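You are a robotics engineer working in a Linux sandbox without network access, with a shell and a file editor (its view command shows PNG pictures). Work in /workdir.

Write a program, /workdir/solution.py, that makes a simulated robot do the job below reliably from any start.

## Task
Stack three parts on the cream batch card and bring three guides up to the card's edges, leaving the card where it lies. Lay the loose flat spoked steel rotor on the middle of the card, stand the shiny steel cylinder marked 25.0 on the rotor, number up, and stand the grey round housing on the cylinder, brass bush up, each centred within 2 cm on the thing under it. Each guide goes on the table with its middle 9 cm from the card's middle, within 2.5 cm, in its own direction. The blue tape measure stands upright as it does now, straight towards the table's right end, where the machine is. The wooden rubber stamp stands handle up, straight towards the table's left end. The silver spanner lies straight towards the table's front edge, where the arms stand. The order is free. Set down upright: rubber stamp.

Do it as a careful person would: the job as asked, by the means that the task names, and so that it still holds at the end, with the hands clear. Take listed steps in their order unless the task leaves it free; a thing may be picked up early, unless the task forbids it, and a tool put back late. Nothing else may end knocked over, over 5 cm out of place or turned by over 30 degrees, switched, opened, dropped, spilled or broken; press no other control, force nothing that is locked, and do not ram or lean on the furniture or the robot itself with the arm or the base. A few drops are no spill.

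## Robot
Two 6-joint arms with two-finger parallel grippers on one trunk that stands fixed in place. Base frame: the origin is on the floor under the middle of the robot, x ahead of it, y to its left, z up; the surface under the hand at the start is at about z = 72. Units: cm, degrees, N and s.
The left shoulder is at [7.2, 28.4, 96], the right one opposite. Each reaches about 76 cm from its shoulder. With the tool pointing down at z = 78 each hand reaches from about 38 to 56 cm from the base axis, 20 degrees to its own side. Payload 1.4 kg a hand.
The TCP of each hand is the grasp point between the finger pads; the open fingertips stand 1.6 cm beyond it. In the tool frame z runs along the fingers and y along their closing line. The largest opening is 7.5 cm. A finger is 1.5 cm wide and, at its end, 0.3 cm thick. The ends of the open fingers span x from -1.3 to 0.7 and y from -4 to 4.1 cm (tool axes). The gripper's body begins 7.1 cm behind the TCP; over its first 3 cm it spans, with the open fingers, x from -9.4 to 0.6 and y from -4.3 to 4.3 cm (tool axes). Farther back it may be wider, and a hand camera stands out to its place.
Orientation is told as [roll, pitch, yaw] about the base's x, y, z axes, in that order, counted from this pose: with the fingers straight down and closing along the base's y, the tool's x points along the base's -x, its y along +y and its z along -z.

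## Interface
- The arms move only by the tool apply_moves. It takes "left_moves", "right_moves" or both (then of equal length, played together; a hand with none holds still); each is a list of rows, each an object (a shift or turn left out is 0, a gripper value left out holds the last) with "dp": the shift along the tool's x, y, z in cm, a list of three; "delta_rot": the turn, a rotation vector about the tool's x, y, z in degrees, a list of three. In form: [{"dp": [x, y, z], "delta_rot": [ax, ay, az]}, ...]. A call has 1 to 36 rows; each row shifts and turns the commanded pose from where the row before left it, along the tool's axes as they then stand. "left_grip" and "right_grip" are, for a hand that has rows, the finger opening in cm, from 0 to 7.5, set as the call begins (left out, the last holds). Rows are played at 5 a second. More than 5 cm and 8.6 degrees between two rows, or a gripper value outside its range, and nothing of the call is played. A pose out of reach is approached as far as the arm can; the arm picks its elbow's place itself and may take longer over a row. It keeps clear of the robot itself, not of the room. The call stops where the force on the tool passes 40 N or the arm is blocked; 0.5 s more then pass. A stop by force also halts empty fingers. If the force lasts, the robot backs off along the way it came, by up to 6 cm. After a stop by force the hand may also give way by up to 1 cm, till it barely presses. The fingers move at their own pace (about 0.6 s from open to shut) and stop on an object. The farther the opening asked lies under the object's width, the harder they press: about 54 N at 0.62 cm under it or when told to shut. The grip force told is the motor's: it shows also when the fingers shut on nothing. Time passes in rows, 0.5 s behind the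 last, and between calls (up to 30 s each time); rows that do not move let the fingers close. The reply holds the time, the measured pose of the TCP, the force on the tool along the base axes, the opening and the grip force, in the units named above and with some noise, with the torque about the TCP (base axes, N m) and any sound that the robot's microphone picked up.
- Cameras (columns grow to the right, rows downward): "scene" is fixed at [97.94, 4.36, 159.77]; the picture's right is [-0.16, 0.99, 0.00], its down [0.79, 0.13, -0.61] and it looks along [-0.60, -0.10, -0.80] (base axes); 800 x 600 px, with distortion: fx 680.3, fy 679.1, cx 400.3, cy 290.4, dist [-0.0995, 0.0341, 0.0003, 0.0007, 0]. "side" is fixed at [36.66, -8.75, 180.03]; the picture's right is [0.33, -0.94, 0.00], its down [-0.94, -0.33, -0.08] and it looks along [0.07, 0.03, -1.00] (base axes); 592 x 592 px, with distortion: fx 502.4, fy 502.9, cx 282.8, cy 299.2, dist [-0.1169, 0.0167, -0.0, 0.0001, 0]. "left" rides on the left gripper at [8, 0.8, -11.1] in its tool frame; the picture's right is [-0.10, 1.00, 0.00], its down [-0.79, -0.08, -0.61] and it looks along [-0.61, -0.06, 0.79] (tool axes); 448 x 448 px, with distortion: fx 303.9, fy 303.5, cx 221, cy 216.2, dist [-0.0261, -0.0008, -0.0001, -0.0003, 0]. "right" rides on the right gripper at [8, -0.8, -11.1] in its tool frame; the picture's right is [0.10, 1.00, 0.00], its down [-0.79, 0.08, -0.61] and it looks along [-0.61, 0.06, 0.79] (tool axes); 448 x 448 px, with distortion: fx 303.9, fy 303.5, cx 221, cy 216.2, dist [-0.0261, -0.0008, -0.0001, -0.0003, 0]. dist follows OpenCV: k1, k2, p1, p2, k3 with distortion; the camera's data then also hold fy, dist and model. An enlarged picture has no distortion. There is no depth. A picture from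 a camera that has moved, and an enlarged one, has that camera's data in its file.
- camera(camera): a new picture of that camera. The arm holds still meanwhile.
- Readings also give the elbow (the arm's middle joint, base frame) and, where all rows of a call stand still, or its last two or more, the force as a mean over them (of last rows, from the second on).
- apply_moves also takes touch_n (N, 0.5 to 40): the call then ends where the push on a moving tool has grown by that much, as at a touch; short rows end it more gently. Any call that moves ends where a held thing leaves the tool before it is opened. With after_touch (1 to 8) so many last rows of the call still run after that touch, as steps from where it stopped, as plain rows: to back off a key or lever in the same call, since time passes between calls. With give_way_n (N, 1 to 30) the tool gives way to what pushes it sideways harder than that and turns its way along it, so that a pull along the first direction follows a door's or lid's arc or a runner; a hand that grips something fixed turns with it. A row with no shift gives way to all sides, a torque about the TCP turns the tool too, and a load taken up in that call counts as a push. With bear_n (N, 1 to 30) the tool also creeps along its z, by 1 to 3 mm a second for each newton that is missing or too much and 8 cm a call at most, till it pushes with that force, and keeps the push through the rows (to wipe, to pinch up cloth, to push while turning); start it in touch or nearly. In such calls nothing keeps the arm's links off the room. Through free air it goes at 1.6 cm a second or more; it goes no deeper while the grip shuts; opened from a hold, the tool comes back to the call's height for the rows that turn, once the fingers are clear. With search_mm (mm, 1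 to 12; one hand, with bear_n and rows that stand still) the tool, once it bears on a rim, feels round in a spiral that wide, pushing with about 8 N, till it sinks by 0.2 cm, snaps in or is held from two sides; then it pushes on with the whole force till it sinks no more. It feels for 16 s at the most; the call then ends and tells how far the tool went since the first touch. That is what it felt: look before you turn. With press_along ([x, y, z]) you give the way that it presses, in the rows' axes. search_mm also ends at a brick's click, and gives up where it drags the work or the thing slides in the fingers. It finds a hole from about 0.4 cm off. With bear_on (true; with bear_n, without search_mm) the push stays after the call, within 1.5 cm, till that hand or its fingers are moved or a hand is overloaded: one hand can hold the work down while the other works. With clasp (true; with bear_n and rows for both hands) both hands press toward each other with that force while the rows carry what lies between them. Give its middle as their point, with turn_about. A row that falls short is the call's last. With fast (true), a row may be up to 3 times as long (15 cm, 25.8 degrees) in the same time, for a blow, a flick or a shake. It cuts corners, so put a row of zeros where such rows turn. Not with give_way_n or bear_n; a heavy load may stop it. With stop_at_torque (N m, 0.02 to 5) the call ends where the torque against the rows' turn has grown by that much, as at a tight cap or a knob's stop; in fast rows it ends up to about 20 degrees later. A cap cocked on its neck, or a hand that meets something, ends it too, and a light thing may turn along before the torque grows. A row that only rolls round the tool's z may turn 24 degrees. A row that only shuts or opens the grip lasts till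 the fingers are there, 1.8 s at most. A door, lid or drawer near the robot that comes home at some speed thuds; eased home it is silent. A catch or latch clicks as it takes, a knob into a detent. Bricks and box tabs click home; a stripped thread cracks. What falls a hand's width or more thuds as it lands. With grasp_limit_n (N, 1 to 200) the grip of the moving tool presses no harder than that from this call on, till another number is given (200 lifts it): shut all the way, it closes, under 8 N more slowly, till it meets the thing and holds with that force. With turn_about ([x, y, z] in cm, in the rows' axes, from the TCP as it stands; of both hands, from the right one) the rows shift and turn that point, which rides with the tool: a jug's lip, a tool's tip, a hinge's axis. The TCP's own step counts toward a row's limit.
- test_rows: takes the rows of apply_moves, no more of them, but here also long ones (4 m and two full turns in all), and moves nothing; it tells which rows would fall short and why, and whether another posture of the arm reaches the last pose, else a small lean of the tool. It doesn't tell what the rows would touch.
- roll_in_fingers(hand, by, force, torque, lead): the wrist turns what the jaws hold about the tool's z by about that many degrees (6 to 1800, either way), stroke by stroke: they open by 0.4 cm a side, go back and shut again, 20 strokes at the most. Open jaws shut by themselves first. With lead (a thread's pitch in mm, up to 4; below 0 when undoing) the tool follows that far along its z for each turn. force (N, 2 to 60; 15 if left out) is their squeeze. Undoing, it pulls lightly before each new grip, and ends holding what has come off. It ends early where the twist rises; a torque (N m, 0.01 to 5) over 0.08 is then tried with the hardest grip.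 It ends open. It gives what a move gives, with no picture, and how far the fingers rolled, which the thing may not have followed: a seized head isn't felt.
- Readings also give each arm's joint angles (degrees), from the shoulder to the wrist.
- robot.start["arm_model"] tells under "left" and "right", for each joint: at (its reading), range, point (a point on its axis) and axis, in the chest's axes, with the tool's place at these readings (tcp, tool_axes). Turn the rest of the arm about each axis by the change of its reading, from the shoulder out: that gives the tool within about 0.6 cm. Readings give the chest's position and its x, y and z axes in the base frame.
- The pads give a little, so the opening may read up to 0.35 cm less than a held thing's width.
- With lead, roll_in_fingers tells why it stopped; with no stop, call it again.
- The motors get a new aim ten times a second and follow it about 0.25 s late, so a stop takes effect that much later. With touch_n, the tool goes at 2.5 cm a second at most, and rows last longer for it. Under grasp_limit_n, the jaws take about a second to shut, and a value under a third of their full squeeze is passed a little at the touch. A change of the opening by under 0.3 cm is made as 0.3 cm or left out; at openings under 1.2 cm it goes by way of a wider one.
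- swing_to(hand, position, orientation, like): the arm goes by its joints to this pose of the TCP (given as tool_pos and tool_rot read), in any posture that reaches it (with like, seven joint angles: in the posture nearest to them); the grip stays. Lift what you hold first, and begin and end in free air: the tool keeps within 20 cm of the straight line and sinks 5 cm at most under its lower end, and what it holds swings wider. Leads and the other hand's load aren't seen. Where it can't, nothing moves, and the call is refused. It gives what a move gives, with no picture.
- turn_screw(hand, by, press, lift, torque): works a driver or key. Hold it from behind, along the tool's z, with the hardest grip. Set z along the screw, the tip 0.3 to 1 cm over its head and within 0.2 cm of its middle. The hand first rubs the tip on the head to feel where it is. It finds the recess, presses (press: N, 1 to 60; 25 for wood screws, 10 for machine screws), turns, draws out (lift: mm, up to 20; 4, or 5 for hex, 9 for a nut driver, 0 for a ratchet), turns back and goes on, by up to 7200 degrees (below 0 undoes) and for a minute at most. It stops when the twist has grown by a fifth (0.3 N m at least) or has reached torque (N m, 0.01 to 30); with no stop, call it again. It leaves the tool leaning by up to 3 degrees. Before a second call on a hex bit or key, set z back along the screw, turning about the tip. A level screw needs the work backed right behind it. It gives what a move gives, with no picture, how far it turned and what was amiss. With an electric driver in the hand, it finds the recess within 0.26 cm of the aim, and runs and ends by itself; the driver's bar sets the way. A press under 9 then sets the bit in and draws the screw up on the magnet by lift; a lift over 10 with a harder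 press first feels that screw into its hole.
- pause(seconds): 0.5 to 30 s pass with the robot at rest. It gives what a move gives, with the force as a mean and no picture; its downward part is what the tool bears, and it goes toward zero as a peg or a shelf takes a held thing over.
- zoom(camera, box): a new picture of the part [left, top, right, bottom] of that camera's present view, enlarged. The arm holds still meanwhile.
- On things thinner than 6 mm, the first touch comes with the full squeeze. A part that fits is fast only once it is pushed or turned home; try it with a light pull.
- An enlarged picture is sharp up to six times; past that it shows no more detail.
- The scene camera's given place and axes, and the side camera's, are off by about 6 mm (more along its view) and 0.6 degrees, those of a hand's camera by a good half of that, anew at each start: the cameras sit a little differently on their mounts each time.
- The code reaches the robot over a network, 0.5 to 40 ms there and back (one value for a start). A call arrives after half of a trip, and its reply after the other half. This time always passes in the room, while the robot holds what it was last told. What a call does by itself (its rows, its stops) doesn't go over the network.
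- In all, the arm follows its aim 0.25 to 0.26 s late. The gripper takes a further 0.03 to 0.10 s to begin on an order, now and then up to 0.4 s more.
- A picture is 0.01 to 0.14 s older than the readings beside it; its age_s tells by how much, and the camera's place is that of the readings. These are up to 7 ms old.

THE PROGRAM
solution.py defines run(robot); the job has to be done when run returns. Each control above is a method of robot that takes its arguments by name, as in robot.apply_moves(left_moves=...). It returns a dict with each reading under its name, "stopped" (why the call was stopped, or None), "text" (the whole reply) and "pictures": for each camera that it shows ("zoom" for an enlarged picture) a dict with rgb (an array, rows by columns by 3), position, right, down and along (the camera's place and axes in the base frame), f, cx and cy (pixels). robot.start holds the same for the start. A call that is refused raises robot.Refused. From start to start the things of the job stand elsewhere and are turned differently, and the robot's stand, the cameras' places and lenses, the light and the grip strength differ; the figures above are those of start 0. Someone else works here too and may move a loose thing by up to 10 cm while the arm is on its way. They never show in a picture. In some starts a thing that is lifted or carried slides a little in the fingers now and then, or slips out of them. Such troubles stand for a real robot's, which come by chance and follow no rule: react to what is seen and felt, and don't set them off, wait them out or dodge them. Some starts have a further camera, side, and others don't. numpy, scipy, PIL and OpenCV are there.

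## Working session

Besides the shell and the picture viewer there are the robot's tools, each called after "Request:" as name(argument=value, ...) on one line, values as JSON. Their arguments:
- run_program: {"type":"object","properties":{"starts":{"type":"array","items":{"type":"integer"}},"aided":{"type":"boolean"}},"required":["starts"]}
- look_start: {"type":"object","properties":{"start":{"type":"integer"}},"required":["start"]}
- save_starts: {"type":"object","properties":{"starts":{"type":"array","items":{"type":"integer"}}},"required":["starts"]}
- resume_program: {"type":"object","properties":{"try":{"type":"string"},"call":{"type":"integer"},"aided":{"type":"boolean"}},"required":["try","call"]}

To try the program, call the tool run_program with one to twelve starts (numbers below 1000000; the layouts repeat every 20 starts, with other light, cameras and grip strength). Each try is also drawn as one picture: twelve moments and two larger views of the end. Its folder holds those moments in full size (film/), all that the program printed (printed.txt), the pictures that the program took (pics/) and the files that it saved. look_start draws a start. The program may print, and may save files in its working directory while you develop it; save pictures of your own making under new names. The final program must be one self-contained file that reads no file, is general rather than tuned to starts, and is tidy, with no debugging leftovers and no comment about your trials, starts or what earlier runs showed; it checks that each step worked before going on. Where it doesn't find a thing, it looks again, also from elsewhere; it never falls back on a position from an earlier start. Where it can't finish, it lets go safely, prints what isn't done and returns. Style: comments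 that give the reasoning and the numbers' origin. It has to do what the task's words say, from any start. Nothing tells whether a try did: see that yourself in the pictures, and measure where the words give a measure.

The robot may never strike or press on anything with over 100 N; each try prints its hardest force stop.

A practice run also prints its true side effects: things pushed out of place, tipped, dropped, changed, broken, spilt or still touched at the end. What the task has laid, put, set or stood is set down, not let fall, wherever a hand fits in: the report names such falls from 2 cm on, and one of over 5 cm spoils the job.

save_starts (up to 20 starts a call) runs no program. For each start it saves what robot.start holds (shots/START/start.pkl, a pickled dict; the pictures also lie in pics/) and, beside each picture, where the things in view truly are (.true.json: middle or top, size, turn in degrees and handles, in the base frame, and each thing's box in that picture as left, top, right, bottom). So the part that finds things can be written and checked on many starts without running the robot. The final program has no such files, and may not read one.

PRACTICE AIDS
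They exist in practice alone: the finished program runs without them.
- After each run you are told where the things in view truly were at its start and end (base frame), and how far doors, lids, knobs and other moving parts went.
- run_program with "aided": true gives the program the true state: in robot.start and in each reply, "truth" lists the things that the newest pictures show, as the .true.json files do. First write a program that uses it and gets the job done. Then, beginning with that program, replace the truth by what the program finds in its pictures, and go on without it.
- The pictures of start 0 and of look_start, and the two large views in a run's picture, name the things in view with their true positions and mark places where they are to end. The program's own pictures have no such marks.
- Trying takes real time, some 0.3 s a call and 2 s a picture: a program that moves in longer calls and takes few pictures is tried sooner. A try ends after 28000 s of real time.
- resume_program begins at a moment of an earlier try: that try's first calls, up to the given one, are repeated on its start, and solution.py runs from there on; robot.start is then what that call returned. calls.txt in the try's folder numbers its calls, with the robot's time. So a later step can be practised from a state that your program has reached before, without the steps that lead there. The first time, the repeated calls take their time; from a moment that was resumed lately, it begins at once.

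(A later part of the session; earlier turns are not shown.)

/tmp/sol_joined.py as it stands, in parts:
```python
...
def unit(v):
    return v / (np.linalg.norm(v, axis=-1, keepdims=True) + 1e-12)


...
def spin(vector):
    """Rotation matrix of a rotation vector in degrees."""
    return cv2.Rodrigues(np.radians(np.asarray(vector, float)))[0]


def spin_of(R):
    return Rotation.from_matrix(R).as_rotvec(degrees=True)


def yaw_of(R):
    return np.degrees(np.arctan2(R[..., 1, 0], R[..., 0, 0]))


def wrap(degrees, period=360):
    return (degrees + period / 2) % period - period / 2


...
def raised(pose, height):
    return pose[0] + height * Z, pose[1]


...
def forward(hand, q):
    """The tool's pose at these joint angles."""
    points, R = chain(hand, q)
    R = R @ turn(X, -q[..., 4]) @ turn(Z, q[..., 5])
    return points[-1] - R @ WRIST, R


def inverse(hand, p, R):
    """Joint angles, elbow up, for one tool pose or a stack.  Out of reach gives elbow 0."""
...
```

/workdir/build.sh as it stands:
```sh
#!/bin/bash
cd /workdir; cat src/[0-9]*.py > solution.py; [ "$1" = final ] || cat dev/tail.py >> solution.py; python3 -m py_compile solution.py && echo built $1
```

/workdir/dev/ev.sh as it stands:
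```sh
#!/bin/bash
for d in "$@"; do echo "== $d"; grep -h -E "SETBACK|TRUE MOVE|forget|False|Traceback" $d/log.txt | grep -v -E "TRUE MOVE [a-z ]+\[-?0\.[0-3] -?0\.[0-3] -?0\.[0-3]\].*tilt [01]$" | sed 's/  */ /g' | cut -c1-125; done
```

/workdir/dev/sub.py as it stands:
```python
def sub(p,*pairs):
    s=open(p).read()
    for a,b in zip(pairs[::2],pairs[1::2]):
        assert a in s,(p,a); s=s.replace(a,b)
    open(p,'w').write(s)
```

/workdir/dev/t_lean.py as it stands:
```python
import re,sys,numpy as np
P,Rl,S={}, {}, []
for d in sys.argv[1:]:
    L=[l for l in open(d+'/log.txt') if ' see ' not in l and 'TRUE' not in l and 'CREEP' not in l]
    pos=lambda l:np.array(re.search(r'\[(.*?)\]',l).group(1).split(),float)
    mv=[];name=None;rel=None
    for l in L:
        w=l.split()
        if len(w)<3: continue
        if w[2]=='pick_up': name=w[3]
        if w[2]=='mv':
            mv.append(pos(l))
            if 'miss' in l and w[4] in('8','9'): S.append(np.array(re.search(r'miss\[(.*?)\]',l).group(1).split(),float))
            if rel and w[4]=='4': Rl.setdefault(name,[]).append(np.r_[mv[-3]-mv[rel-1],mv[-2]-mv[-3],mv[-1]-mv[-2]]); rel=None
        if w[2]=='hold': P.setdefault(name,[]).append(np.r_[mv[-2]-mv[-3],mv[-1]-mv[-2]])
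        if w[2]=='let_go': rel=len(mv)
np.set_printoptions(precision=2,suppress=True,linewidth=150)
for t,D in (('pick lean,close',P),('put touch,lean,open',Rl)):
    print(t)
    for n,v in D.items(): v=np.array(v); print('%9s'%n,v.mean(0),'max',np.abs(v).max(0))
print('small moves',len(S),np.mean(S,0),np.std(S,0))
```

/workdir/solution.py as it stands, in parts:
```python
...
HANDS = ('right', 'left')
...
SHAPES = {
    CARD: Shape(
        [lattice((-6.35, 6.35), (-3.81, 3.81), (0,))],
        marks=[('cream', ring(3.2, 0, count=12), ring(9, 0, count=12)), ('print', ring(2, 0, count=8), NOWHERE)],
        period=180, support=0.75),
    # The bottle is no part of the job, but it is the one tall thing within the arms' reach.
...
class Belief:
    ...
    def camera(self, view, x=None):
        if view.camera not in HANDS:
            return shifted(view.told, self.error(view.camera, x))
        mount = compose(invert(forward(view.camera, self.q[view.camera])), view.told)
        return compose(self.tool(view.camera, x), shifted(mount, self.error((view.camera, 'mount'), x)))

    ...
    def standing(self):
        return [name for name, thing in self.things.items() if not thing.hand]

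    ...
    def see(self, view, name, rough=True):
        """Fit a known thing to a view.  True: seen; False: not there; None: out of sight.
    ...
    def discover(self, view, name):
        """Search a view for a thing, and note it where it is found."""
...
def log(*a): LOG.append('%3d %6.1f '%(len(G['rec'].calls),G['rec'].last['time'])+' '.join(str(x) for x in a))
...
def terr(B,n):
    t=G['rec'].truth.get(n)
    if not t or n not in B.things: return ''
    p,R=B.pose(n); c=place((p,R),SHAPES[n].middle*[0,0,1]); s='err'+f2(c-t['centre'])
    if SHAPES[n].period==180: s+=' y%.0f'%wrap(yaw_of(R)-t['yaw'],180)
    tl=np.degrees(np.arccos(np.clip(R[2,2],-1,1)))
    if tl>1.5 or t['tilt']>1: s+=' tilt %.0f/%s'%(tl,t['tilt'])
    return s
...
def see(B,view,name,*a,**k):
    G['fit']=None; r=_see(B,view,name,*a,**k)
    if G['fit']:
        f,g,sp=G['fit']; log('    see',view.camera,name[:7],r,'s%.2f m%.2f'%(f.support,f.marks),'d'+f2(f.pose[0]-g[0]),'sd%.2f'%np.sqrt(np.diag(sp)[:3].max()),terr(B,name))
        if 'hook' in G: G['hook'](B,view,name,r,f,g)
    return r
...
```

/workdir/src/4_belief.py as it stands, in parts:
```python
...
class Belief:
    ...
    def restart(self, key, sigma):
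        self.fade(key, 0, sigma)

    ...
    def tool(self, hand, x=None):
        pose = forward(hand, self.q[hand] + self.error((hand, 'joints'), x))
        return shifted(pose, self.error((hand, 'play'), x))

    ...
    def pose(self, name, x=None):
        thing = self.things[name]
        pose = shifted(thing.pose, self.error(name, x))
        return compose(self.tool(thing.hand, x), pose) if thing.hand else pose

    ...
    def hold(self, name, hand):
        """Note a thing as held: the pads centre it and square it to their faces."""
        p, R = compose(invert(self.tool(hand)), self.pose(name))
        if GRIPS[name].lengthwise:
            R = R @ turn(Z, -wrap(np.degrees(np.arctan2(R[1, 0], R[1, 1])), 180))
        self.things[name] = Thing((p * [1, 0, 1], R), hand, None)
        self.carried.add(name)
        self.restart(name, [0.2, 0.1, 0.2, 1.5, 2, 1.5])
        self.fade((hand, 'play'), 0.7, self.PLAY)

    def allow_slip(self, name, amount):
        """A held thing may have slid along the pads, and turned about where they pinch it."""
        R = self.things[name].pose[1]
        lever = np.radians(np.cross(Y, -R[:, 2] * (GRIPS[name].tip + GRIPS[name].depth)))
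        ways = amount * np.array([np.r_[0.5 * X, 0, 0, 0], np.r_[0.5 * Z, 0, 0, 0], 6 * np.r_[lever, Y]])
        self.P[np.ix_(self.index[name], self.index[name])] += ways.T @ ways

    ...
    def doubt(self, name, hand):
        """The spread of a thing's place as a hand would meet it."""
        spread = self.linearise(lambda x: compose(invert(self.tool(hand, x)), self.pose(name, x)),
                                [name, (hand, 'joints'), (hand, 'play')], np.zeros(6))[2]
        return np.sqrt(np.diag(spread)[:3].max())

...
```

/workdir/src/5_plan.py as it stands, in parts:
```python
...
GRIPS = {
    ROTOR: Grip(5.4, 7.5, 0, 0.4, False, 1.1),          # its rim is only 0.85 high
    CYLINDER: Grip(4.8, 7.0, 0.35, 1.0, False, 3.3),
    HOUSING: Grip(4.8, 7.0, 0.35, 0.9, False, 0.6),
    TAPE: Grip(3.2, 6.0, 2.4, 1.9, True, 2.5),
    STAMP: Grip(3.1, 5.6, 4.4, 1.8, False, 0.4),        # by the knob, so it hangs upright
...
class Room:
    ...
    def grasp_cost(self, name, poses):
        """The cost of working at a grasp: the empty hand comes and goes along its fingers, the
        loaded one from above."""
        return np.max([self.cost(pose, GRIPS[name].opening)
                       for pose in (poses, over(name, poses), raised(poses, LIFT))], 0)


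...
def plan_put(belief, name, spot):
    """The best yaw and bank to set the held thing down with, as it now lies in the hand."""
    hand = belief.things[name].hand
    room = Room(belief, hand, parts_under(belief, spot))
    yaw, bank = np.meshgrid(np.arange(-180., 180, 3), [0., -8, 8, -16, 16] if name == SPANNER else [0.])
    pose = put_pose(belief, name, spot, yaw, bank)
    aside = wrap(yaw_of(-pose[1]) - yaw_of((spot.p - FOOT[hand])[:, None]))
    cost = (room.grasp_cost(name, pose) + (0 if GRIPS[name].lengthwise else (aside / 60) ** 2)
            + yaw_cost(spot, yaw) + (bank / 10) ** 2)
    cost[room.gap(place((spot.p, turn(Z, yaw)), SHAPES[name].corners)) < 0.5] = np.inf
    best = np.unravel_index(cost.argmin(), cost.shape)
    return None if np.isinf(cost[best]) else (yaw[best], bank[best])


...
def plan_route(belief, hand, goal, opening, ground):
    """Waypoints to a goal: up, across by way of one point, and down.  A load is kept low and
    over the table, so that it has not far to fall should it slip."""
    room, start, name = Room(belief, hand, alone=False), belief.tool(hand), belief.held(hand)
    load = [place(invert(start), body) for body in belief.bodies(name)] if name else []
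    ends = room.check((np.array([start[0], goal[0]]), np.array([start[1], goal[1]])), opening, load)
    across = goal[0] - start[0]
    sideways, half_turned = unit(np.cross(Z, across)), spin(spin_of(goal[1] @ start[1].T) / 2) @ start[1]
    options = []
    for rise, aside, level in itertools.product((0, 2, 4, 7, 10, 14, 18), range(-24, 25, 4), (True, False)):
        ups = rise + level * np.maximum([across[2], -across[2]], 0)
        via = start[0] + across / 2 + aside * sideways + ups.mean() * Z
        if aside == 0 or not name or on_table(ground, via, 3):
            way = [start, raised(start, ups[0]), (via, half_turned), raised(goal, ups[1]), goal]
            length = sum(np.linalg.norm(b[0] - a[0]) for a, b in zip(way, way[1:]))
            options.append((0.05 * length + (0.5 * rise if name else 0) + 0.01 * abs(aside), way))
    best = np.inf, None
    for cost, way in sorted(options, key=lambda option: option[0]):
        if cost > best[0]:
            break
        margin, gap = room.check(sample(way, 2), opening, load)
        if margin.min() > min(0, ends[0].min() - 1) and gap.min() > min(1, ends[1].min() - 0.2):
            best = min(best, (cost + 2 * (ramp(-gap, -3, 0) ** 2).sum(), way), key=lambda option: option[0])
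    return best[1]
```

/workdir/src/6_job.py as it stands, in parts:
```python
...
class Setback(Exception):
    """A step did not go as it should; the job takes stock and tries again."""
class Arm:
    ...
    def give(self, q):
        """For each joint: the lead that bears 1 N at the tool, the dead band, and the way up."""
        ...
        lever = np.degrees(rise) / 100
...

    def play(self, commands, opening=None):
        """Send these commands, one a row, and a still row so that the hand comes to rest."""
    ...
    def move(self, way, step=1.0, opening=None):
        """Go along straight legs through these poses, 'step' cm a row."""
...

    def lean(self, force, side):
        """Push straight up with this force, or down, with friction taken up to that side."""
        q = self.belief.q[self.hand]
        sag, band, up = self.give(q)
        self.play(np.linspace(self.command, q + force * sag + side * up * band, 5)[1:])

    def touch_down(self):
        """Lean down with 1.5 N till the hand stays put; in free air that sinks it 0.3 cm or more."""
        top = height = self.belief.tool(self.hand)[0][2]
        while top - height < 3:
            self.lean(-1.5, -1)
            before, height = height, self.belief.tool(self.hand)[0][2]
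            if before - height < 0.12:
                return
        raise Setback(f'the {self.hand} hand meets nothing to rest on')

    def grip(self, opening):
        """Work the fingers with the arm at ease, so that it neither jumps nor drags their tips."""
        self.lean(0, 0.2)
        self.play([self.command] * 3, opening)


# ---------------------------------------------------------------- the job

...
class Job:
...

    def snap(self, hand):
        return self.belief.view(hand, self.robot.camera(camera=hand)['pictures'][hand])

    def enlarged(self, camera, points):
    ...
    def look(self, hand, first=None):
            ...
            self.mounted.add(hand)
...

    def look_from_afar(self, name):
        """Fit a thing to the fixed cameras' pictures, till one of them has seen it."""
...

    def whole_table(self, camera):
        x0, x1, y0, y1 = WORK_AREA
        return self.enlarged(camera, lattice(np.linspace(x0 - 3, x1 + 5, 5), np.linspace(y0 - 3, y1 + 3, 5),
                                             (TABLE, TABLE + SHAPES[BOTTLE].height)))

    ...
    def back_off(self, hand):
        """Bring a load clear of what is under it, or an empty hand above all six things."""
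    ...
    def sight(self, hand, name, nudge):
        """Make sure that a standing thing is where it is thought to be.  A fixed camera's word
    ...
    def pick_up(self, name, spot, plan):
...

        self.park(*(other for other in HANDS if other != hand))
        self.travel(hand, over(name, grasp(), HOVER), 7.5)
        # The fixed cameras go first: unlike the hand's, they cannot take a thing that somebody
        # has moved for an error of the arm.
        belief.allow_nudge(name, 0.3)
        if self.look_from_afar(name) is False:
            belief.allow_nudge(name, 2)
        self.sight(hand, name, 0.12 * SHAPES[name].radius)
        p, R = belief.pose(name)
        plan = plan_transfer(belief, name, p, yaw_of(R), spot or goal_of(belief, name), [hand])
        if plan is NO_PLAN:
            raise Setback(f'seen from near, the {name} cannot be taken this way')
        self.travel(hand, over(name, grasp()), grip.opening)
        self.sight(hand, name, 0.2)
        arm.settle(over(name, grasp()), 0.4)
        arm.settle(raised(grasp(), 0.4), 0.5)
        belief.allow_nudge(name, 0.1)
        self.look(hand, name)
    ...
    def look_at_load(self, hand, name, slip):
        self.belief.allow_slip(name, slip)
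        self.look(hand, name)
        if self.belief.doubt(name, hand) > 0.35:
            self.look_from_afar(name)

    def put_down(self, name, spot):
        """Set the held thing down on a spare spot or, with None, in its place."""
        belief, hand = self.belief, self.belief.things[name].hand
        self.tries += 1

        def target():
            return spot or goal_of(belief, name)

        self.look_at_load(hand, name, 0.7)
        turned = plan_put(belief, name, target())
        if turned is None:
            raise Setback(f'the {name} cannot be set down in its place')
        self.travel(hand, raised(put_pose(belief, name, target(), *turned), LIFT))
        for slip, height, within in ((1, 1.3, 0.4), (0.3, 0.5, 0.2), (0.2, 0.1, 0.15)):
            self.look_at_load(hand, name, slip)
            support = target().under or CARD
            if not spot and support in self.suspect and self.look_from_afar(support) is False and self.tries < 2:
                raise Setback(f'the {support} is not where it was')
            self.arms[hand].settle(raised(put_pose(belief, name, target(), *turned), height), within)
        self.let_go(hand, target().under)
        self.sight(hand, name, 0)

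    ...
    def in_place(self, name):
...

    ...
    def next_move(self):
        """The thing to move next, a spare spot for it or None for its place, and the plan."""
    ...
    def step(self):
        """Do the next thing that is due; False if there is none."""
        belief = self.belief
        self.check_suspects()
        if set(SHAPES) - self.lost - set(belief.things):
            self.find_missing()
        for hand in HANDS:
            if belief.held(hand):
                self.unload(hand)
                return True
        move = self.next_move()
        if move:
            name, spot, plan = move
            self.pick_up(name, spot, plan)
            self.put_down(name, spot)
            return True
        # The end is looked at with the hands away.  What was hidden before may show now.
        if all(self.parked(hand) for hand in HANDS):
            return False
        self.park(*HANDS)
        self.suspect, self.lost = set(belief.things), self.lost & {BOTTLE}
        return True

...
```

```bash
cd /workdir/dev && python3 - <<'E'
from sub import sub
sub('../src/5_plan.py',
"""    sideways, half_turned = unit(np.cross(Z, across)), spin(spin_of(goal[1] @ start[1].T) / 2) @ start[1]
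""","""    sideways = unit(np.cross(Z, across))
    # Halving the joints' angles turns the hand the way round that the wrist's limits allow.
    half_turned = forward(hand, (inverse(hand, *start) + inverse(hand, *goal)) / 2)[1]
""",
"""    cost = (room.grasp_cost(name, pose) + (0 if GRIPS[name].lengthwise else (aside / 60) ** 2)
""","""    swung = wrap(yaw - yaw_of(belief.pose(name)[1]))
    cost = (room.grasp_cost(name, pose) + (swung / 180 if GRIPS[name].lengthwise else aside / 60) ** 2
""")
sub('../src/4_belief.py',
"""        self.restart(name, [0.2, 0.1, 0.2, 1.5, 2, 1.5])""","""        self.restart(name, [0.2, 0.1, 0.2, 1, 1, 1])""",
'''    def allow_slip(self, name, amount):
        """A held thing may have slid along the pads, and turned about where they pinch it."""
        R = self.things[name].pose[1]
        lever = np.radians(np.cross(Y, -R[:, 2] * (GRIPS[name].tip + GRIPS[name].depth)))
        ways = amount * np.array([np.r_[0.5 * X, 0, 0, 0], np.r_[0.5 * Z, 0, 0, 0], 6 * np.r_[lever, Y]])
''','''    def allow_slip(self, name, cm, degrees):
        """A held thing may have slid along the pads, mostly downward, and turned about the pinch."""
        up = self.things[name].pose[1][:, 2]
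        lever = np.radians(np.cross(Y, -up * (GRIPS[name].tip + GRIPS[name].depth)))
        ways = np.array([cm * np.r_[up, 0, 0, 0], 0.3 * cm * np.r_[np.cross(Y, up), 0, 0, 0],
                         degrees * np.r_[lever, Y]])
''')
sub('../src/6_job.py',
'''    def lean(self, force, side):
        """Push straight up with this force, or down, with friction taken up to that side."""
        q = self.belief.q[self.hand]
        sag, band, up = self.give(q)
        self.play(np.linspace(self.command, q + force * sag + side * up * band, 5)[1:])

    def touch_down(self):
        """Lean down with 1.5 N till the hand stays put; in free air that sinks it 0.3 cm or more."""
        top = height = self.belief.tool(self.hand)[0][2]
        while top - height < 3:
            self.lean(-1.5, -1)
            before, height = height, self.belief.tool(self.hand)[0][2]
            if before - height < 0.12:
                return
        raise Setback(f'the {self.hand} hand meets nothing to rest on')

    def grip(self, opening):
        """Work the fingers with the arm at ease, so that it neither jumps nor drags their tips."""
        self.lean(0, 0.2)
        self.play([self.command] * 3, opening)
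''','''    def touch_down(self):
        """Aim ever lower till the hand stays 0.45 cm above the aim, more than friction accounts
        for.  The arm gives 1 cm to 3 to 8 N, so this is far gentler than a stop on force."""
        start = self.belief.tool(self.hand)
        for depth in np.arange(0.7, 3.5, 0.4):
            self.move([raised(start, -depth)], 0.6)
            if self.belief.tool(self.hand)[0][2] > start[0][2] - depth + 0.45:
                return
        raise Setback(f'the {self.hand} hand meets nothing to rest on')

    def grip(self, opening):
        """Work the fingers with the arm at ease, so that it neither jumps nor drags their tips."""
        q = self.belief.q[self.hand]
        _, band, up = self.give(q)
        self.play(np.linspace(self.command, q + 0.2 * up * band, 5)[1:])
        self.play([self.command] * 3, opening)
''',
'''        self.belief.allow_slip(name, slip)
        self.look(hand, name)
        if self.belief.doubt(name, hand) > 0.35:
            self.look_from_afar(name)
''','''        """See how far a load has slid.  A picture hardly tells a slide from a tilt, and a tilt
        is rare, so one is allowed for only where the outline does not fit without it."""
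        belief = self.belief
        belief.allow_slip(name, slip, 0.5)
        if self.look(hand, name).get(name) is False:
            belief.allow_slip(name, slip, 6)
            self.look(hand, name)
        if belief.doubt(name, hand) > 0.35:
            self.look_from_afar(name)
''',
'''        self.look_at_load(hand, name, 0.7)
''','''        self.look_at_load(hand, name, 0.8)
        self.back_off(hand)
''',
"((1, 1.3, 0.4), (0.3, 0.5, 0.2), (0.2, 0.1, 0.15))","((0.7, 1.3, 0.4), (0.2, 0.6, 0.25), (0.1, 0.2, 0.2))")
E
cd ..; ./build.sh
```

```text
built
```

Request:
run_program(starts=[67,63,44,52,71,80,81,83], aided=true)

```text
start 67: the program ran to its end; ended at 326 s after 184 calls; force stops 0; side effects: none; picture: runs/015_start67/film.png
truly, at the start (base frame, cm): rotor middle [31.7, -36.0, 72.6], turned 131.0 degrees; batch card middle [56.5, -27.7, 72.0], turned -90.0 degrees; setting master middle [35.5, 4.8, 73.2], turned 76.0 degrees; tall housing middle [55.0, -41.6, 73.5], turned -90.0 degrees; tape measure middle [45.5, -38.0, 75.3], turned 0.0 degrees; stores table top [47.0, 0.0, 72.0], turned -90.0 degrees; rubber stamp middle [49.6, 15.8, 75.9], turned 0.0 degrees; spanner middle [44.1, -21.9, 72.4], turned -90.0 degrees; brass bush middle [55.0, -41.6, 74.3], turned -90.0 degrees; parts scale tare button middle [34.4, 30.9, 73.9], slid to -0.0 (shut 0.0, open 0.2); machine cleaner bottle middle [61.0, 18.4, 83.2], turned -150.0 degrees; machine cleaner bottle trigger middle [63.7, 19.9, 90.0], turned to -0.0 degrees (shut 0.0, open 20.0); parts scale middle [43.0, 36.4, 72.9], turned -90.0 degrees
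truly, at the end (base frame, cm): rotor middle [56.5, -27.6, 72.6], turned 170.0 degrees; batch card middle [56.6, -27.7, 72.0], turned -90.0 degrees; setting master middle [56.6, -27.5, 74.5], turned 25.0 degrees; tall housing middle [56.4, -27.4, 77.2], turned -73.0 degrees; tape measure middle [56.7, -36.6, 75.3], turned 1.0 degrees; stores table top [47.0, 0.0, 72.0], turned -90.0 degrees; rubber stamp middle [56.4, -18.8, 75.9], turned -7.0 degrees; spanner middle [47.5, -27.9, 72.4], turned -88.0 degrees; parts scale tare button middle [34.4, 30.9, 73.9], slid to -0.0 (shut 0.0, open 0.2); parts scale middle [43.0, 36.4, 72.9], turned -90.0 degrees; brass bush middle [56.4, -27.4, 78.0], turned -73.0 degrees
truly, parts that move: parts scale tare button slides from 0 (shut) to 2 (open) mm: -0 at the start, -0 to -0 on the way, -0 at the end; machine cleaner bottle trigger turns from 0 (shut) to 20 (open) degrees: -0 at the start, -0 to -0 on the way, -0 at the end
All six things are in place.
true: rot 0.1, cyl 0.1, hou 0.2, tap 0.1, rub 0.2, spa 0.2
calls 184, time 324, cpu 44

start 63: the program ran to its end; ended at 335 s after 186 calls; force stops 0; side effects: none; picture: runs/015_start63/film.png
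truly, at the start (base frame, cm): rotor middle [45.6, -10.4, 72.6], turned 132.0 degrees; batch card middle [66.3, -7.3, 72.0], turned -90.0 degrees; setting master middle [36.7, -0.7, 73.2], turned -141.0 degrees; tall housing middle [60.0, -32.5, 73.5], turned -90.0 degrees; tape measure middle [51.9, -28.4, 75.3], turned 0.0 degrees; stores table top [52.0, 5.0, 72.0], turned -90.0 degrees; rubber stamp middle [59.8, 13.7, 75.9], turned 0.0 degrees; spanner middle [33.8, -18.8, 72.4], turned -90.0 degrees; brass bush middle [60.0, -32.5, 74.3], turned -90.0 degrees; parts scale tare button middle [39.4, 40.0, 73.9], slid to -0.0 (shut 0.0, open 0.2); machine cleaner bottle middle [66.0, 27.4, 83.2], turned -150.0 degrees; machine cleaner bottle trigger middle [68.7, 28.9, 90.0], turned to -0.0 degrees (shut 0.0, open 20.0)
truly, at the end (base frame, cm): rotor middle [66.4, -7.4, 72.6], turned 136.0 degrees; batch card middle [66.5, -7.4, 72.0], turned -90.0 degrees; setting master middle [66.7, -7.3, 74.5], turned -173.0 degrees; tall housing middle [66.9, -7.3, 77.2], turned -25.0 degrees; tape measure middle [66.5, -16.3, 75.3], turned 0.0 degrees; stores table top [52.0, 5.0, 72.0], turned -90.0 degrees; rubber stamp middle [66.4, 1.6, 75.9], turned -1.0 degrees; spanner middle [57.5, -7.5, 72.4], turned -90.0 degrees; parts scale tare button middle [39.4, 40.0, 73.9], slid to -0.0 (shut 0.0, open 0.2); parts scale middle [48.0, 45.5, 72.9], turned -90.0 degrees
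truly, parts that move: parts scale tare button slides from 0 (shut) to 2 (open) mm: -0 at the start, -0 to -0 on the way, -0 at the end; machine cleaner bottle trigger turns from 0 (shut) to 20 (open) degrees: -0 at the start, -0 to -0 on the way, -0 at the end
All six things are in place.
true: rot 0.1, cyl 0.3, hou 0.2, tap 0.1, rub 0.1, spa 0.1
calls 186, time 334, cpu 40

start 44: the program ran to its end; ended at 306 s after 176 calls; force stops 0; side effects: none; picture: runs/015_start44/film.png
truly, at the start (base frame, cm): rotor middle [34.8, -26.7, 72.6], turned 179.0 degrees; batch card middle [59.3, -22.0, 72.0], turned -90.0 degrees; setting master middle [42.2, -3.7, 73.2], turned -110.0 degrees; tall housing middle [55.0, -36.1, 73.5], turned -90.0 degrees; tape measure middle [48.3, -30.9, 75.3], turned 0.0 degrees; stores table top [47.0, 0.0, 72.0], turned -90.0 degrees; rubber stamp middle [33.7, 10.9, 75.9], turned 0.0 degrees; spanner middle [28.9, -1.7, 72.4], turned -90.0 degrees; brass bush middle [55.0, -36.1, 74.3], turned -90.0 degrees; parts scale tare button middle [34.4, 36.4, 73.9], slid to -0.0 (shut 0.0, open 0.2); machine cleaner bottle middle [61.0, 23.8, 83.2], turned -150.0 degrees; machine cleaner bottle trigger middle [63.7, 25.4, 90.0], turned to -0.0 degrees (shut 0.0, open 20.0)
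truly, at the end (base frame, cm): rotor middle [59.3, -22.0, 72.6], turned 156.0 degrees; batch card middle [59.4, -21.9, 72.0], turned -90.0 degrees; setting master middle [59.4, -22.1, 74.5], turned -136.0 degrees; tall housing middle [59.7, -22.1, 77.2], turned -59.0 degrees; tape measure middle [59.2, -30.8, 75.3], turned 0.0 degrees; stores table top [47.0, 0.0, 72.0], turned -90.0 degrees; rubber stamp middle [59.7, -13.0, 75.9], turned -3.0 degrees; spanner middle [50.5, -21.9, 72.4], turned -88.0 degrees; parts scale tare button middle [34.4, 36.4, 73.9], slid to -0.0 (shut 0.0, open 0.2); parts scale middle [43.0, 41.9, 72.9], turned -90.0 degrees; brass bush middle [59.7, -22.1, 78.0], turned -59.0 degrees
truly, parts that move: parts scale tare button slides from 0 (shut) to 2 (open) mm: -0 at the start, -0 to -0 on the way, -0 at the end; machine cleaner bottle trigger turns from 0 (shut) to 20 (open) degrees: -0 at the start, -0 to -0 on the way, -0 at the end
All six things are in place.
true: rot 0.1, cyl 0.1, hou 0.3, tap 0.2, rub 0.3, spa 0.1
calls 176, time 305, cpu 44

start 52: the program ran to its end; ended at 351 s after 207 calls; force stops 0; side effects: none; picture: runs/015_start52/film.png
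truly, at the start (base frame, cm): rotor middle [48.7, -18.2, 72.6], turned 144.0 degrees; batch card middle [55.1, -4.6, 72.0], turned -90.0 degrees; setting master middle [43.8, -9.5, 73.2], turned -32.0 degrees; tall housing middle [55.0, -35.8, 73.5], turned -90.0 degrees; tape measure middle [42.8, -36.5, 75.3], turned 0.0 degrees; stores table top [47.0, 0.0, 72.0], turned -90.0 degrees; rubber stamp middle [52.3, 14.0, 75.9], turned 0.0 degrees; spanner middle [36.1, -12.1, 72.4], turned -90.0 degrees; machine cleaner bottle middle [61.0, 24.2, 83.2], turned -150.0 degrees; parts scale tare button middle [34.4, 36.7, 73.9], slid to -0.0 (shut 0.0, open 0.2); brass bush middle [55.0, -35.8, 74.3], turned -90.0 degrees; machine cleaner bottle trigger middle [63.7, 25.7, 90.0], turned to -0.0 degrees (shut 0.0, open 20.0); parts scale middle [43.0, 42.2, 72.9], turned -90.0 degrees
truly, at the end (base frame, cm): rotor middle [55.1, -4.6, 72.6], turned 147.0 degrees; batch card middle [55.1, -4.6, 72.0], turned -90.0 degrees; setting master middle [55.1, -4.5, 74.5], turned -78.0 degrees; tall housing middle [55.0, -4.6, 77.2], turned -35.0 degrees; tape measure middle [55.1, -13.7, 75.3], turned 0.0 degrees; stores table top [47.0, 0.0, 72.0], turned -90.0 degrees; rubber stamp middle [55.4, 4.3, 75.9], turned 0.0 degrees; spanner middle [46.2, -4.7, 72.4], turned -90.0 degrees; parts scale tare button middle [34.4, 36.7, 73.9], slid to -0.0 (shut 0.0, open 0.2); parts scale middle [43.0, 42.2, 72.9], turned -90.0 degrees
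truly, parts that move: parts scale tare button slides from 0 (shut) to 2 (open) mm: -0 at the start, -0 to -0 on the way, -0 at the end; machine cleaner bottle trigger turns from 0 (shut) to 20 (open) degrees: -0 at the start, -0 to -0 on the way, -0 at the end
Setback: the cylinder has slipped out of the fingers
All six things are in place.
true: rot 0.0, cyl 0.1, hou 0.1, tap 0.1, rub 0.3, spa 0.1
calls 207, time 350, cpu 53

start 71: the program ran to its end; ended at 345 s after 197 calls; force stops 0; side effects: none; picture: runs/015_start71/film.png
truly, at the start (base frame, cm): rotor middle [42.2, -23.4, 72.6], turned -15.0 degrees; batch card middle [51.9, -7.2, 72.0], turned -90.0 degrees; setting master middle [29.4, 8.2, 73.2], turned -142.0 degrees; tall housing middle [50.0, -35.6, 73.5], turned -90.0 degrees; tape measure middle [27.2, -41.9, 75.3], turned 0.0 degrees; stores table top [42.0, -5.0, 72.0], turned -90.0 degrees; rubber stamp middle [27.1, 16.9, 75.9], turned 0.0 degrees; spanner middle [24.6, -18.8, 72.4], turned -90.0 degrees; brass bush middle [50.0, -35.6, 74.3], turned -90.0 degrees; machine cleaner bottle middle [56.0, 24.4, 83.2], turned -150.0 degrees; machine cleaner bottle trigger middle [58.7, 25.9, 90.0], turned to -0.0 degrees (shut 0.0, open 20.0); parts scale tare button middle [29.4, 36.9, 73.9], slid to -0.0 (shut 0.0, open 0.2)
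truly, at the end (base frame, cm): rotor middle [52.1, -7.2, 72.6], turned 3.0 degrees; batch card middle [52.0, -7.2, 72.0], turned -90.0 degrees; setting master middle [52.3, -7.1, 74.5], turned 153.0 degrees; tall housing middle [52.1, -7.1, 77.2], turned -57.0 degrees; tape measure middle [51.9, -16.0, 75.3], turned 0.0 degrees; stores table top [42.0, -5.0, 72.0], turned -90.0 degrees; rubber stamp middle [52.1, 1.8, 75.9], turned -6.0 degrees; spanner middle [43.2, -7.1, 72.4], turned -88.0 degrees; parts scale tare button middle [29.4, 36.9, 73.9], slid to -0.0 (shut 0.0, open 0.2); parts scale middle [38.0, 42.4, 72.9], turned -90.0 degrees; machine cleaner bottle trigger middle [58.7, 25.9, 90.0], turned to -0.0 degrees (shut 0.0, open 20.0); machine cleaner bottle middle [56.0, 24.4, 83.2], turned -150.0 degrees; brass bush middle [52.1, -7.1, 78.0], turned -57.0 degrees
truly, parts that move: machine cleaner bottle trigger turns from 0 (shut) to 20 (open) degrees: -0 at the start, -0 to -0 on the way, -0 at the end; parts scale tare button slides from 0 (shut) to 2 (open) mm: -0 at the start, -0 to -0 on the way, -0 at the end
All six things are in place.
true: rot 0.1, cyl 0.2, hou 0.2, tap 0.2, rub 0.1, spa 0.2
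calls 197, time 344, cpu 49

start 80: the program ran to its end; ended at 333 s after 196 calls; force stops 0; side effects: none; picture: runs/015_start80/film.png
truly, at the start (base frame, cm): rotor middle [47.5, -26.4, 72.6], turned 21.0 degrees; batch card middle [63.8, -24.7, 72.0], turned -90.0 degrees; setting master middle [44.5, -11.9, 73.2], turned -33.0 degrees; tall housing middle [55.0, -42.2, 73.5], turned -90.0 degrees; tape measure middle [47.6, -36.1, 75.3], turned 0.0 degrees; stores table top [47.0, 0.0, 72.0], turned -90.0 degrees; rubber stamp middle [36.1, 13.8, 75.9], turned 0.0 degrees; spanner middle [35.4, -13.8, 72.4], turned -90.0 degrees; brass bush middle [55.0, -42.2, 74.3], turned -90.0 degrees; parts scale tare button middle [34.4, 30.3, 73.9], slid to -0.0 (shut 0.0, open 0.2); machine cleaner bottle middle [61.0, 17.7, 83.2], turned -150.0 degrees; machine cleaner bottle trigger middle [63.7, 19.3, 90.0], turned to -0.0 degrees (shut 0.0, open 20.0)
truly, at the end (base frame, cm): rotor middle [63.5, -24.8, 72.6], turned 22.0 degrees; batch card middle [63.9, -24.7, 72.0], turned -90.0 degrees; setting master middle [63.8, -24.8, 74.5], turned -55.0 degrees; tall housing middle [63.5, -24.9, 77.2], turned -71.0 degrees; tape measure middle [64.1, -33.7, 75.3], turned 4.0 degrees; stores table top [47.0, 0.0, 72.0], turned -90.0 degrees; rubber stamp middle [64.7, -15.7, 75.9], turned 1.0 degrees; spanner middle [55.3, -24.8, 72.4], turned -89.0 degrees; parts scale tare button middle [34.4, 30.3, 73.9], slid to -0.0 (shut 0.0, open 0.2); parts scale middle [43.0, 35.8, 72.9], turned -90.0 degrees
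truly, parts that move: parts scale tare button slides from 0 (shut) to 2 (open) mm: -0 at the start, -0 to -0 on the way, -0 at the end; machine cleaner bottle trigger turns from 0 (shut) to 20 (open) degrees: -0 at the start, -0 to -0 on the way, -0 at the end
All six things are in place.
true: rot 0.4, cyl 0.3, hou 0.3, tap 0.2, rub 0.8, spa 0.4
calls 196, time 333, cpu 44

start 81: the program ran to its end; ended at 325 s after 184 calls; force stops 0; side effects: none; picture: runs/015_start81/film.png
truly, at the start (base frame, cm): rotor middle [41.2, -19.3, 72.6], turned 119.0 degrees; batch card middle [55.6, -5.7, 72.0], turned -90.0 degrees; setting master middle [45.7, 2.0, 73.2], turned 9.0 degrees; tall housing middle [55.0, -37.0, 73.5], turned -90.0 degrees; tape measure middle [44.0, -33.2, 75.3], turned 0.0 degrees; stores table top [47.0, 0.0, 72.0], turned -90.0 degrees; rubber stamp middle [38.3, 26.1, 75.9], turned 0.0 degrees; spanner middle [28.7, -6.5, 72.4], turned -90.0 degrees; machine cleaner bottle middle [61.0, 23.0, 83.2], turned -150.0 degrees; machine cleaner bottle trigger middle [63.7, 24.5, 90.0], turned to -0.0 degrees (shut 0.0, open 20.0); parts scale tare button middle [34.4, 35.5, 73.9], slid to -0.0 (shut 0.0, open 0.2); brass bush middle [55.0, -37.0, 74.3], turned -90.0 degrees; parts scale middle [43.0, 41.0, 72.9], turned -90.0 degrees; weighing tub middle [65.0, 41.0, 75.0], turned -90.0 degrees
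truly, at the end (base frame, cm): rotor middle [55.5, -5.8, 72.6], turned 130.0 degrees; batch card middle [55.7, -5.7, 72.0], turned -90.0 degrees; setting master middle [55.5, -5.8, 74.5], turned -2.0 degrees; tall housing middle [55.3, -5.9, 77.2], turned -72.0 degrees; tape measure middle [55.2, -14.8, 75.3], turned 1.0 degrees; stores table top [47.0, 0.0, 72.0], turned -90.0 degrees; rubber stamp middle [55.4, 3.5, 75.9], turned 0.0 degrees; spanner middle [47.0, -5.5, 72.4], turned -89.0 degrees; parts scale tare button middle [34.4, 35.5, 73.9], slid to -0.0 (shut 0.0, open 0.2); parts scale middle [43.0, 41.0, 72.9], turned -90.0 degrees
truly, parts that move: machine cleaner bottle trigger turns from 0 (shut) to 20 (open) degrees: -0 at the start, -0 to -0 on the way, -0 at the end; parts scale tare button slides from 0 (shut) to 2 (open) mm: -0 at the start, -0 to -0 on the way, -0 at the end
All six things are in place.
true: rot 0.2, cyl 0.0, hou 0.2, tap 0.5, rub 0.4, spa 0.4
calls 184, time 324, cpu 48

start 83: the program ran to its end; ended at 323 s after 182 calls; force stops 0; side effects: none; picture: runs/015_start83/film.png
truly, at the start (base frame, cm): rotor middle [45.6, -10.4, 72.6], turned 132.0 degrees; batch card middle [66.3, -7.3, 72.0], turned -90.0 degrees; setting master middle [36.7, -0.7, 73.2], turned -141.0 degrees; tall housing middle [60.0, -32.5, 73.5], turned -90.0 degrees; tape measure middle [51.9, -28.4, 75.3], turned 0.0 degrees; stores table top [52.0, 5.0, 72.0], turned -90.0 degrees; rubber stamp middle [59.8, 13.7, 75.9], turned 0.0 degrees; spanner middle [33.8, -18.8, 72.4], turned -90.0 degrees; brass bush middle [60.0, -32.5, 74.3], turned -90.0 degrees; parts scale tare button middle [39.4, 40.0,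 73.9], slid to -0.0 (shut 0.0, open 0.2)
truly, at the end (base frame, cm): rotor middle [66.1, -7.4, 72.6], turned 154.0 degrees; batch card middle [66.4, -7.3, 72.0], turned -90.0 degrees; setting master middle [66.7, -7.3, 74.5], turned -173.0 degrees; tall housing middle [66.9, -7.2, 77.2], turned -24.0 degrees; tape measure middle [66.5, -16.2, 75.3], turned 3.0 degrees; stores table top [52.0, 5.0, 72.0], turned -90.0 degrees; rubber stamp middle [66.8, 1.5, 75.9], turned -1.0 degrees; spanner middle [57.8, -7.3, 72.4], turned -90.0 degrees; parts scale tare button middle [39.4, 40.0, 73.9], slid to -0.0 (shut 0.0, open 0.2); parts scale middle [48.0, 45.5, 72.9], turned -90.0 degrees
truly, parts that move: parts scale tare button slides from 0 (shut) to 2 (open) mm: -0 at the start, -0 to -0 on the way, -0 at the end; machine cleaner bottle trigger turns from 0 (shut) to 20 (open) degrees: -0 at the start, -0 to -0 on the way, -0 at the end
All six things are in place.
true: rot 0.3, cyl 0.6, hou 0.2, tap 0.1, rub 0.4, spa 0.4
calls 182, time 322, cpu 44
```

```bash
cd /workdir && dev/ev.sh runs/015_*; python3 dev/t_lean.py runs/015_*; cd dev; python3 t_slide.py ../runs/015*; cd ..; grep -B7 "slipped" runs/015_start52/log.txt | sed 's/  */ /g' | cut -c1-130; grep -h -A1 touch_down runs/015_*/log.txt | grep -o "F \[[^]]*\]" | awk '{print $4}' | tr -d ']' | sort -n | uniq -c | tr '\n' ';'
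```

```text
== runs/015_start44
 88 161.2 TRUE MOVE housing [0.1 0.0 -0.4] yaw -59.0 -59.0 tilt 0
== runs/015_start52
 48 96.2 forget cylinder
 48 96.2 SETBACK the cylinder has slipped out of the fingers
== runs/015_start63
164 302.3 TRUE MOVE spanner [-0.4 0.0 0.0] yaw -90.0 -90.0 tilt 1
== runs/015_start67
== runs/015_start71
== runs/015_start80
154 265.1 TRUE MOVE rubber stamp [0.3 0.1 0.0] yaw 2.0 2.0 tilt 2
== runs/015_start81
162 293.3 TRUE MOVE spanner [-0.4 0.0 0.0] yaw -90.0 -90.0 tilt 1
== runs/015_start83
 59 113.8 see right cylinde False s0.82 m0.15 d[0.04 0.00 -0.02] sd0.14 err[0.35 0.32 0.14]
101 180.9 see right rotor False s0.50 m0.37 d[-0.03 0.04 -0.01] sd0.19 err[0.47 0.24 -0.02]
pick lean,close
    rotor [ 0.02  0.01  0.07  0.02 -0.    0.01] max [0.04 0.07 0.1  0.12 0.03 0.05]
 cylinder [ 0.04  0.01  0.06 -0.    0.01  0.01] max [0.18 0.14 0.27 0.08 0.05 0.04]
  housing [ 0.11  0.    0.1  -0.   -0.01 -0.01] max [0.18 0.09 0.28 0.1  0.04 0.06]
     tape [ 0.02  0.03  0.02 -0.   -0.   -0.  ] max [0.13 0.14 0.08 0.05 0.08 0.04]
   rubber [0.03 0.05 0.1  0.01 0.03 0.  ] max [0.16 0.2  0.17 0.07 0.12 0.02]
  spanner [ 0.03 -0.    0.07 -0.1   0.01  0.  ] max [0.13 0.09 0.1  0.4  0.09 0.03]
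put touch,lean,open
    rotor [ 0.17  0.1  -0.38  0.   -0.03  0.08  0.06 -0.   -0.01] max [0.43 0.15 0.57 0.23 0.09 0.27 0.18 0.06 0.05]
 cylinder [ 0.05  0.05 -0.2  -0.02  0.01  0.01  0.01 -0.02  0.03] max [0.46 0.22 0.29 0.1  0.05 0.05 0.23 0.06 0.52]
  housing [ 0.09  0.02 -0.23  0.01 -0.    0.09  0.02 -0.01 -0.  ] max [0.33 0.14 0.45 0.06 0.1  0.17 0.14 0.07 0.05]
     tape [ 0.13  0.02 -0.15 -0.03 -0.01  0.03  0.02 -0.02  0.02] max [0.43 0.09 0.38 0.28 0.06 0.08 0.19 0.09 0.15]
   rubber [ 0.3   0.05 -0.43  0.11  0.04  0.11  0.02  0.    0.05] max [0.61 0.23 0.85 0.25 0.16 0.2  0.15 0.09 0.4 ]
  spanner [ 0.01 -0.01 -0.32  0.05  0.01  0.08  0.26  0.05  0.11] max [0.26 0.09 0.71 0.21 0.11 0.13 0.44 0.15 0.16]
small moves 538 [-0.05 -0.01  0.02] [0.16 0.12 0.33]
015_start44 77 hous d[ 0.4 -0.2 1.3] tilt+9 mv15
 45 90.8 hold cylinder err[-0.41 -0.37 -0.06]
 46 93.2 mv r 9 [43.54 -9.12 76.12] [0 -22 34] F [0 -0 -7] o 4.74 53.2 miss[-0.12 -0.08 -0.29]
 46 93.2 put_down cylinder
 47 93.2 see right cylinde True s1.00 m0.81 d[-0.10 0.02 0.07] sd0.83 err[-0.38 -0.36 0.09]
 47 93.2 see right rotor True s0.81 m0.61 d[0.10 0.02 0.16] sd0.20 err[-0.18 -0.29 -0.01]
 48 96.2 mv r 13 [52.08 -5.27 79.04] [-0 -25 32] F [1 1 1] o 0.0 37.2 stopped in row 9 (right hand): the held thing left the tool;
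 48 96.2 forget cylinder
 48 96.2 SETBACK the cylinder has slipped out of the fingers
      2 -0;      2 0;     10 1;     14 2;      9 3;     10 4;      4 5;      1 6;      4 7;      1 8;      2 9;      2 10;      1 11;      1 12;      1 13;      1 15;
```

```bash
cd /workdir/dev && python3 - <<'E'
from sub import sub
sub('../src/6_job.py',
"stays 0.45 cm above the aim","stays 0.35 cm above the aim",
"np.arange(0.7, 3.5, 0.4)","np.arange(0.6, 3.5, 0.3)",
"- depth + 0.45:","- depth + 0.35:",
'''    def snap(self, hand):
        return self.belief.view(hand, self.robot.camera(camera=hand)['pictures'][hand])
''','''    def snap(self, camera):
        return self.belief.view(camera, self.robot.camera(camera=camera)['pictures'][camera])
''',
'''    def whole_table(self, camera):
''','''    def check_bystanders(self, at_hand=None):
        """Before a low move: somebody may have put one of the other loose things in the way."""
        belief, known = self.belief, set(self.belief.things)
        names = [name for name in GRIPS if name in belief.standing() and name != at_hand and not self.in_place(name)]
        if names:
            # A plain picture is too coarse to learn from, so it is fitted on a copy.
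            view, trial = self.snap(self.fixed[0]), copy.deepcopy(belief)
            for name in names:
                if name in belief.things and trial.see(view, name) is False and not self.look_from_afar(name):
                    self.suspect.add(name)
                    belief.discover(self.whole_table(self.fixed[0]), name)
        if known - set(belief.things):
            raise Setback('a thing on the table has gone from sight')

    def whole_table(self, camera):
''',
'''        self.sight(hand, name, 0.12 * SHAPES[name].radius)
''','''        self.sight(hand, name, 0.12 * SHAPES[name].radius)
        self.check_bystanders(name)
''',
'''        self.back_off(hand)
        turned =''','''        self.back_off(hand)
        self.check_bystanders()
        turned =''',
'''        move = self.next_move()
''','''        self.check_bystanders()
        move = self.next_move()
''')
E
cd ..; ./build.sh; cat >> solution.py <<'E'
# forced test: the first search may use the hands' cameras only
_wv=Job.wide_views
def wv(s):
    for v in _wv(s):
        if v.camera in HANDS or G.get('wv'): yield v
    G['wv']=1; log('FOUND BY HANDS',sorted(s.belief.things))
Job.wide_views=wv
_fm=Job.find_missing
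def fm(s):
    _fm(s); G['wv']=1; print('known',len(s.belief.things),'lost',s.lost,[n[:4]+terr(s.belief,n)[3:20] for n in s.belief.things])
Job.find_missing=fm
E
```

```text
built
```

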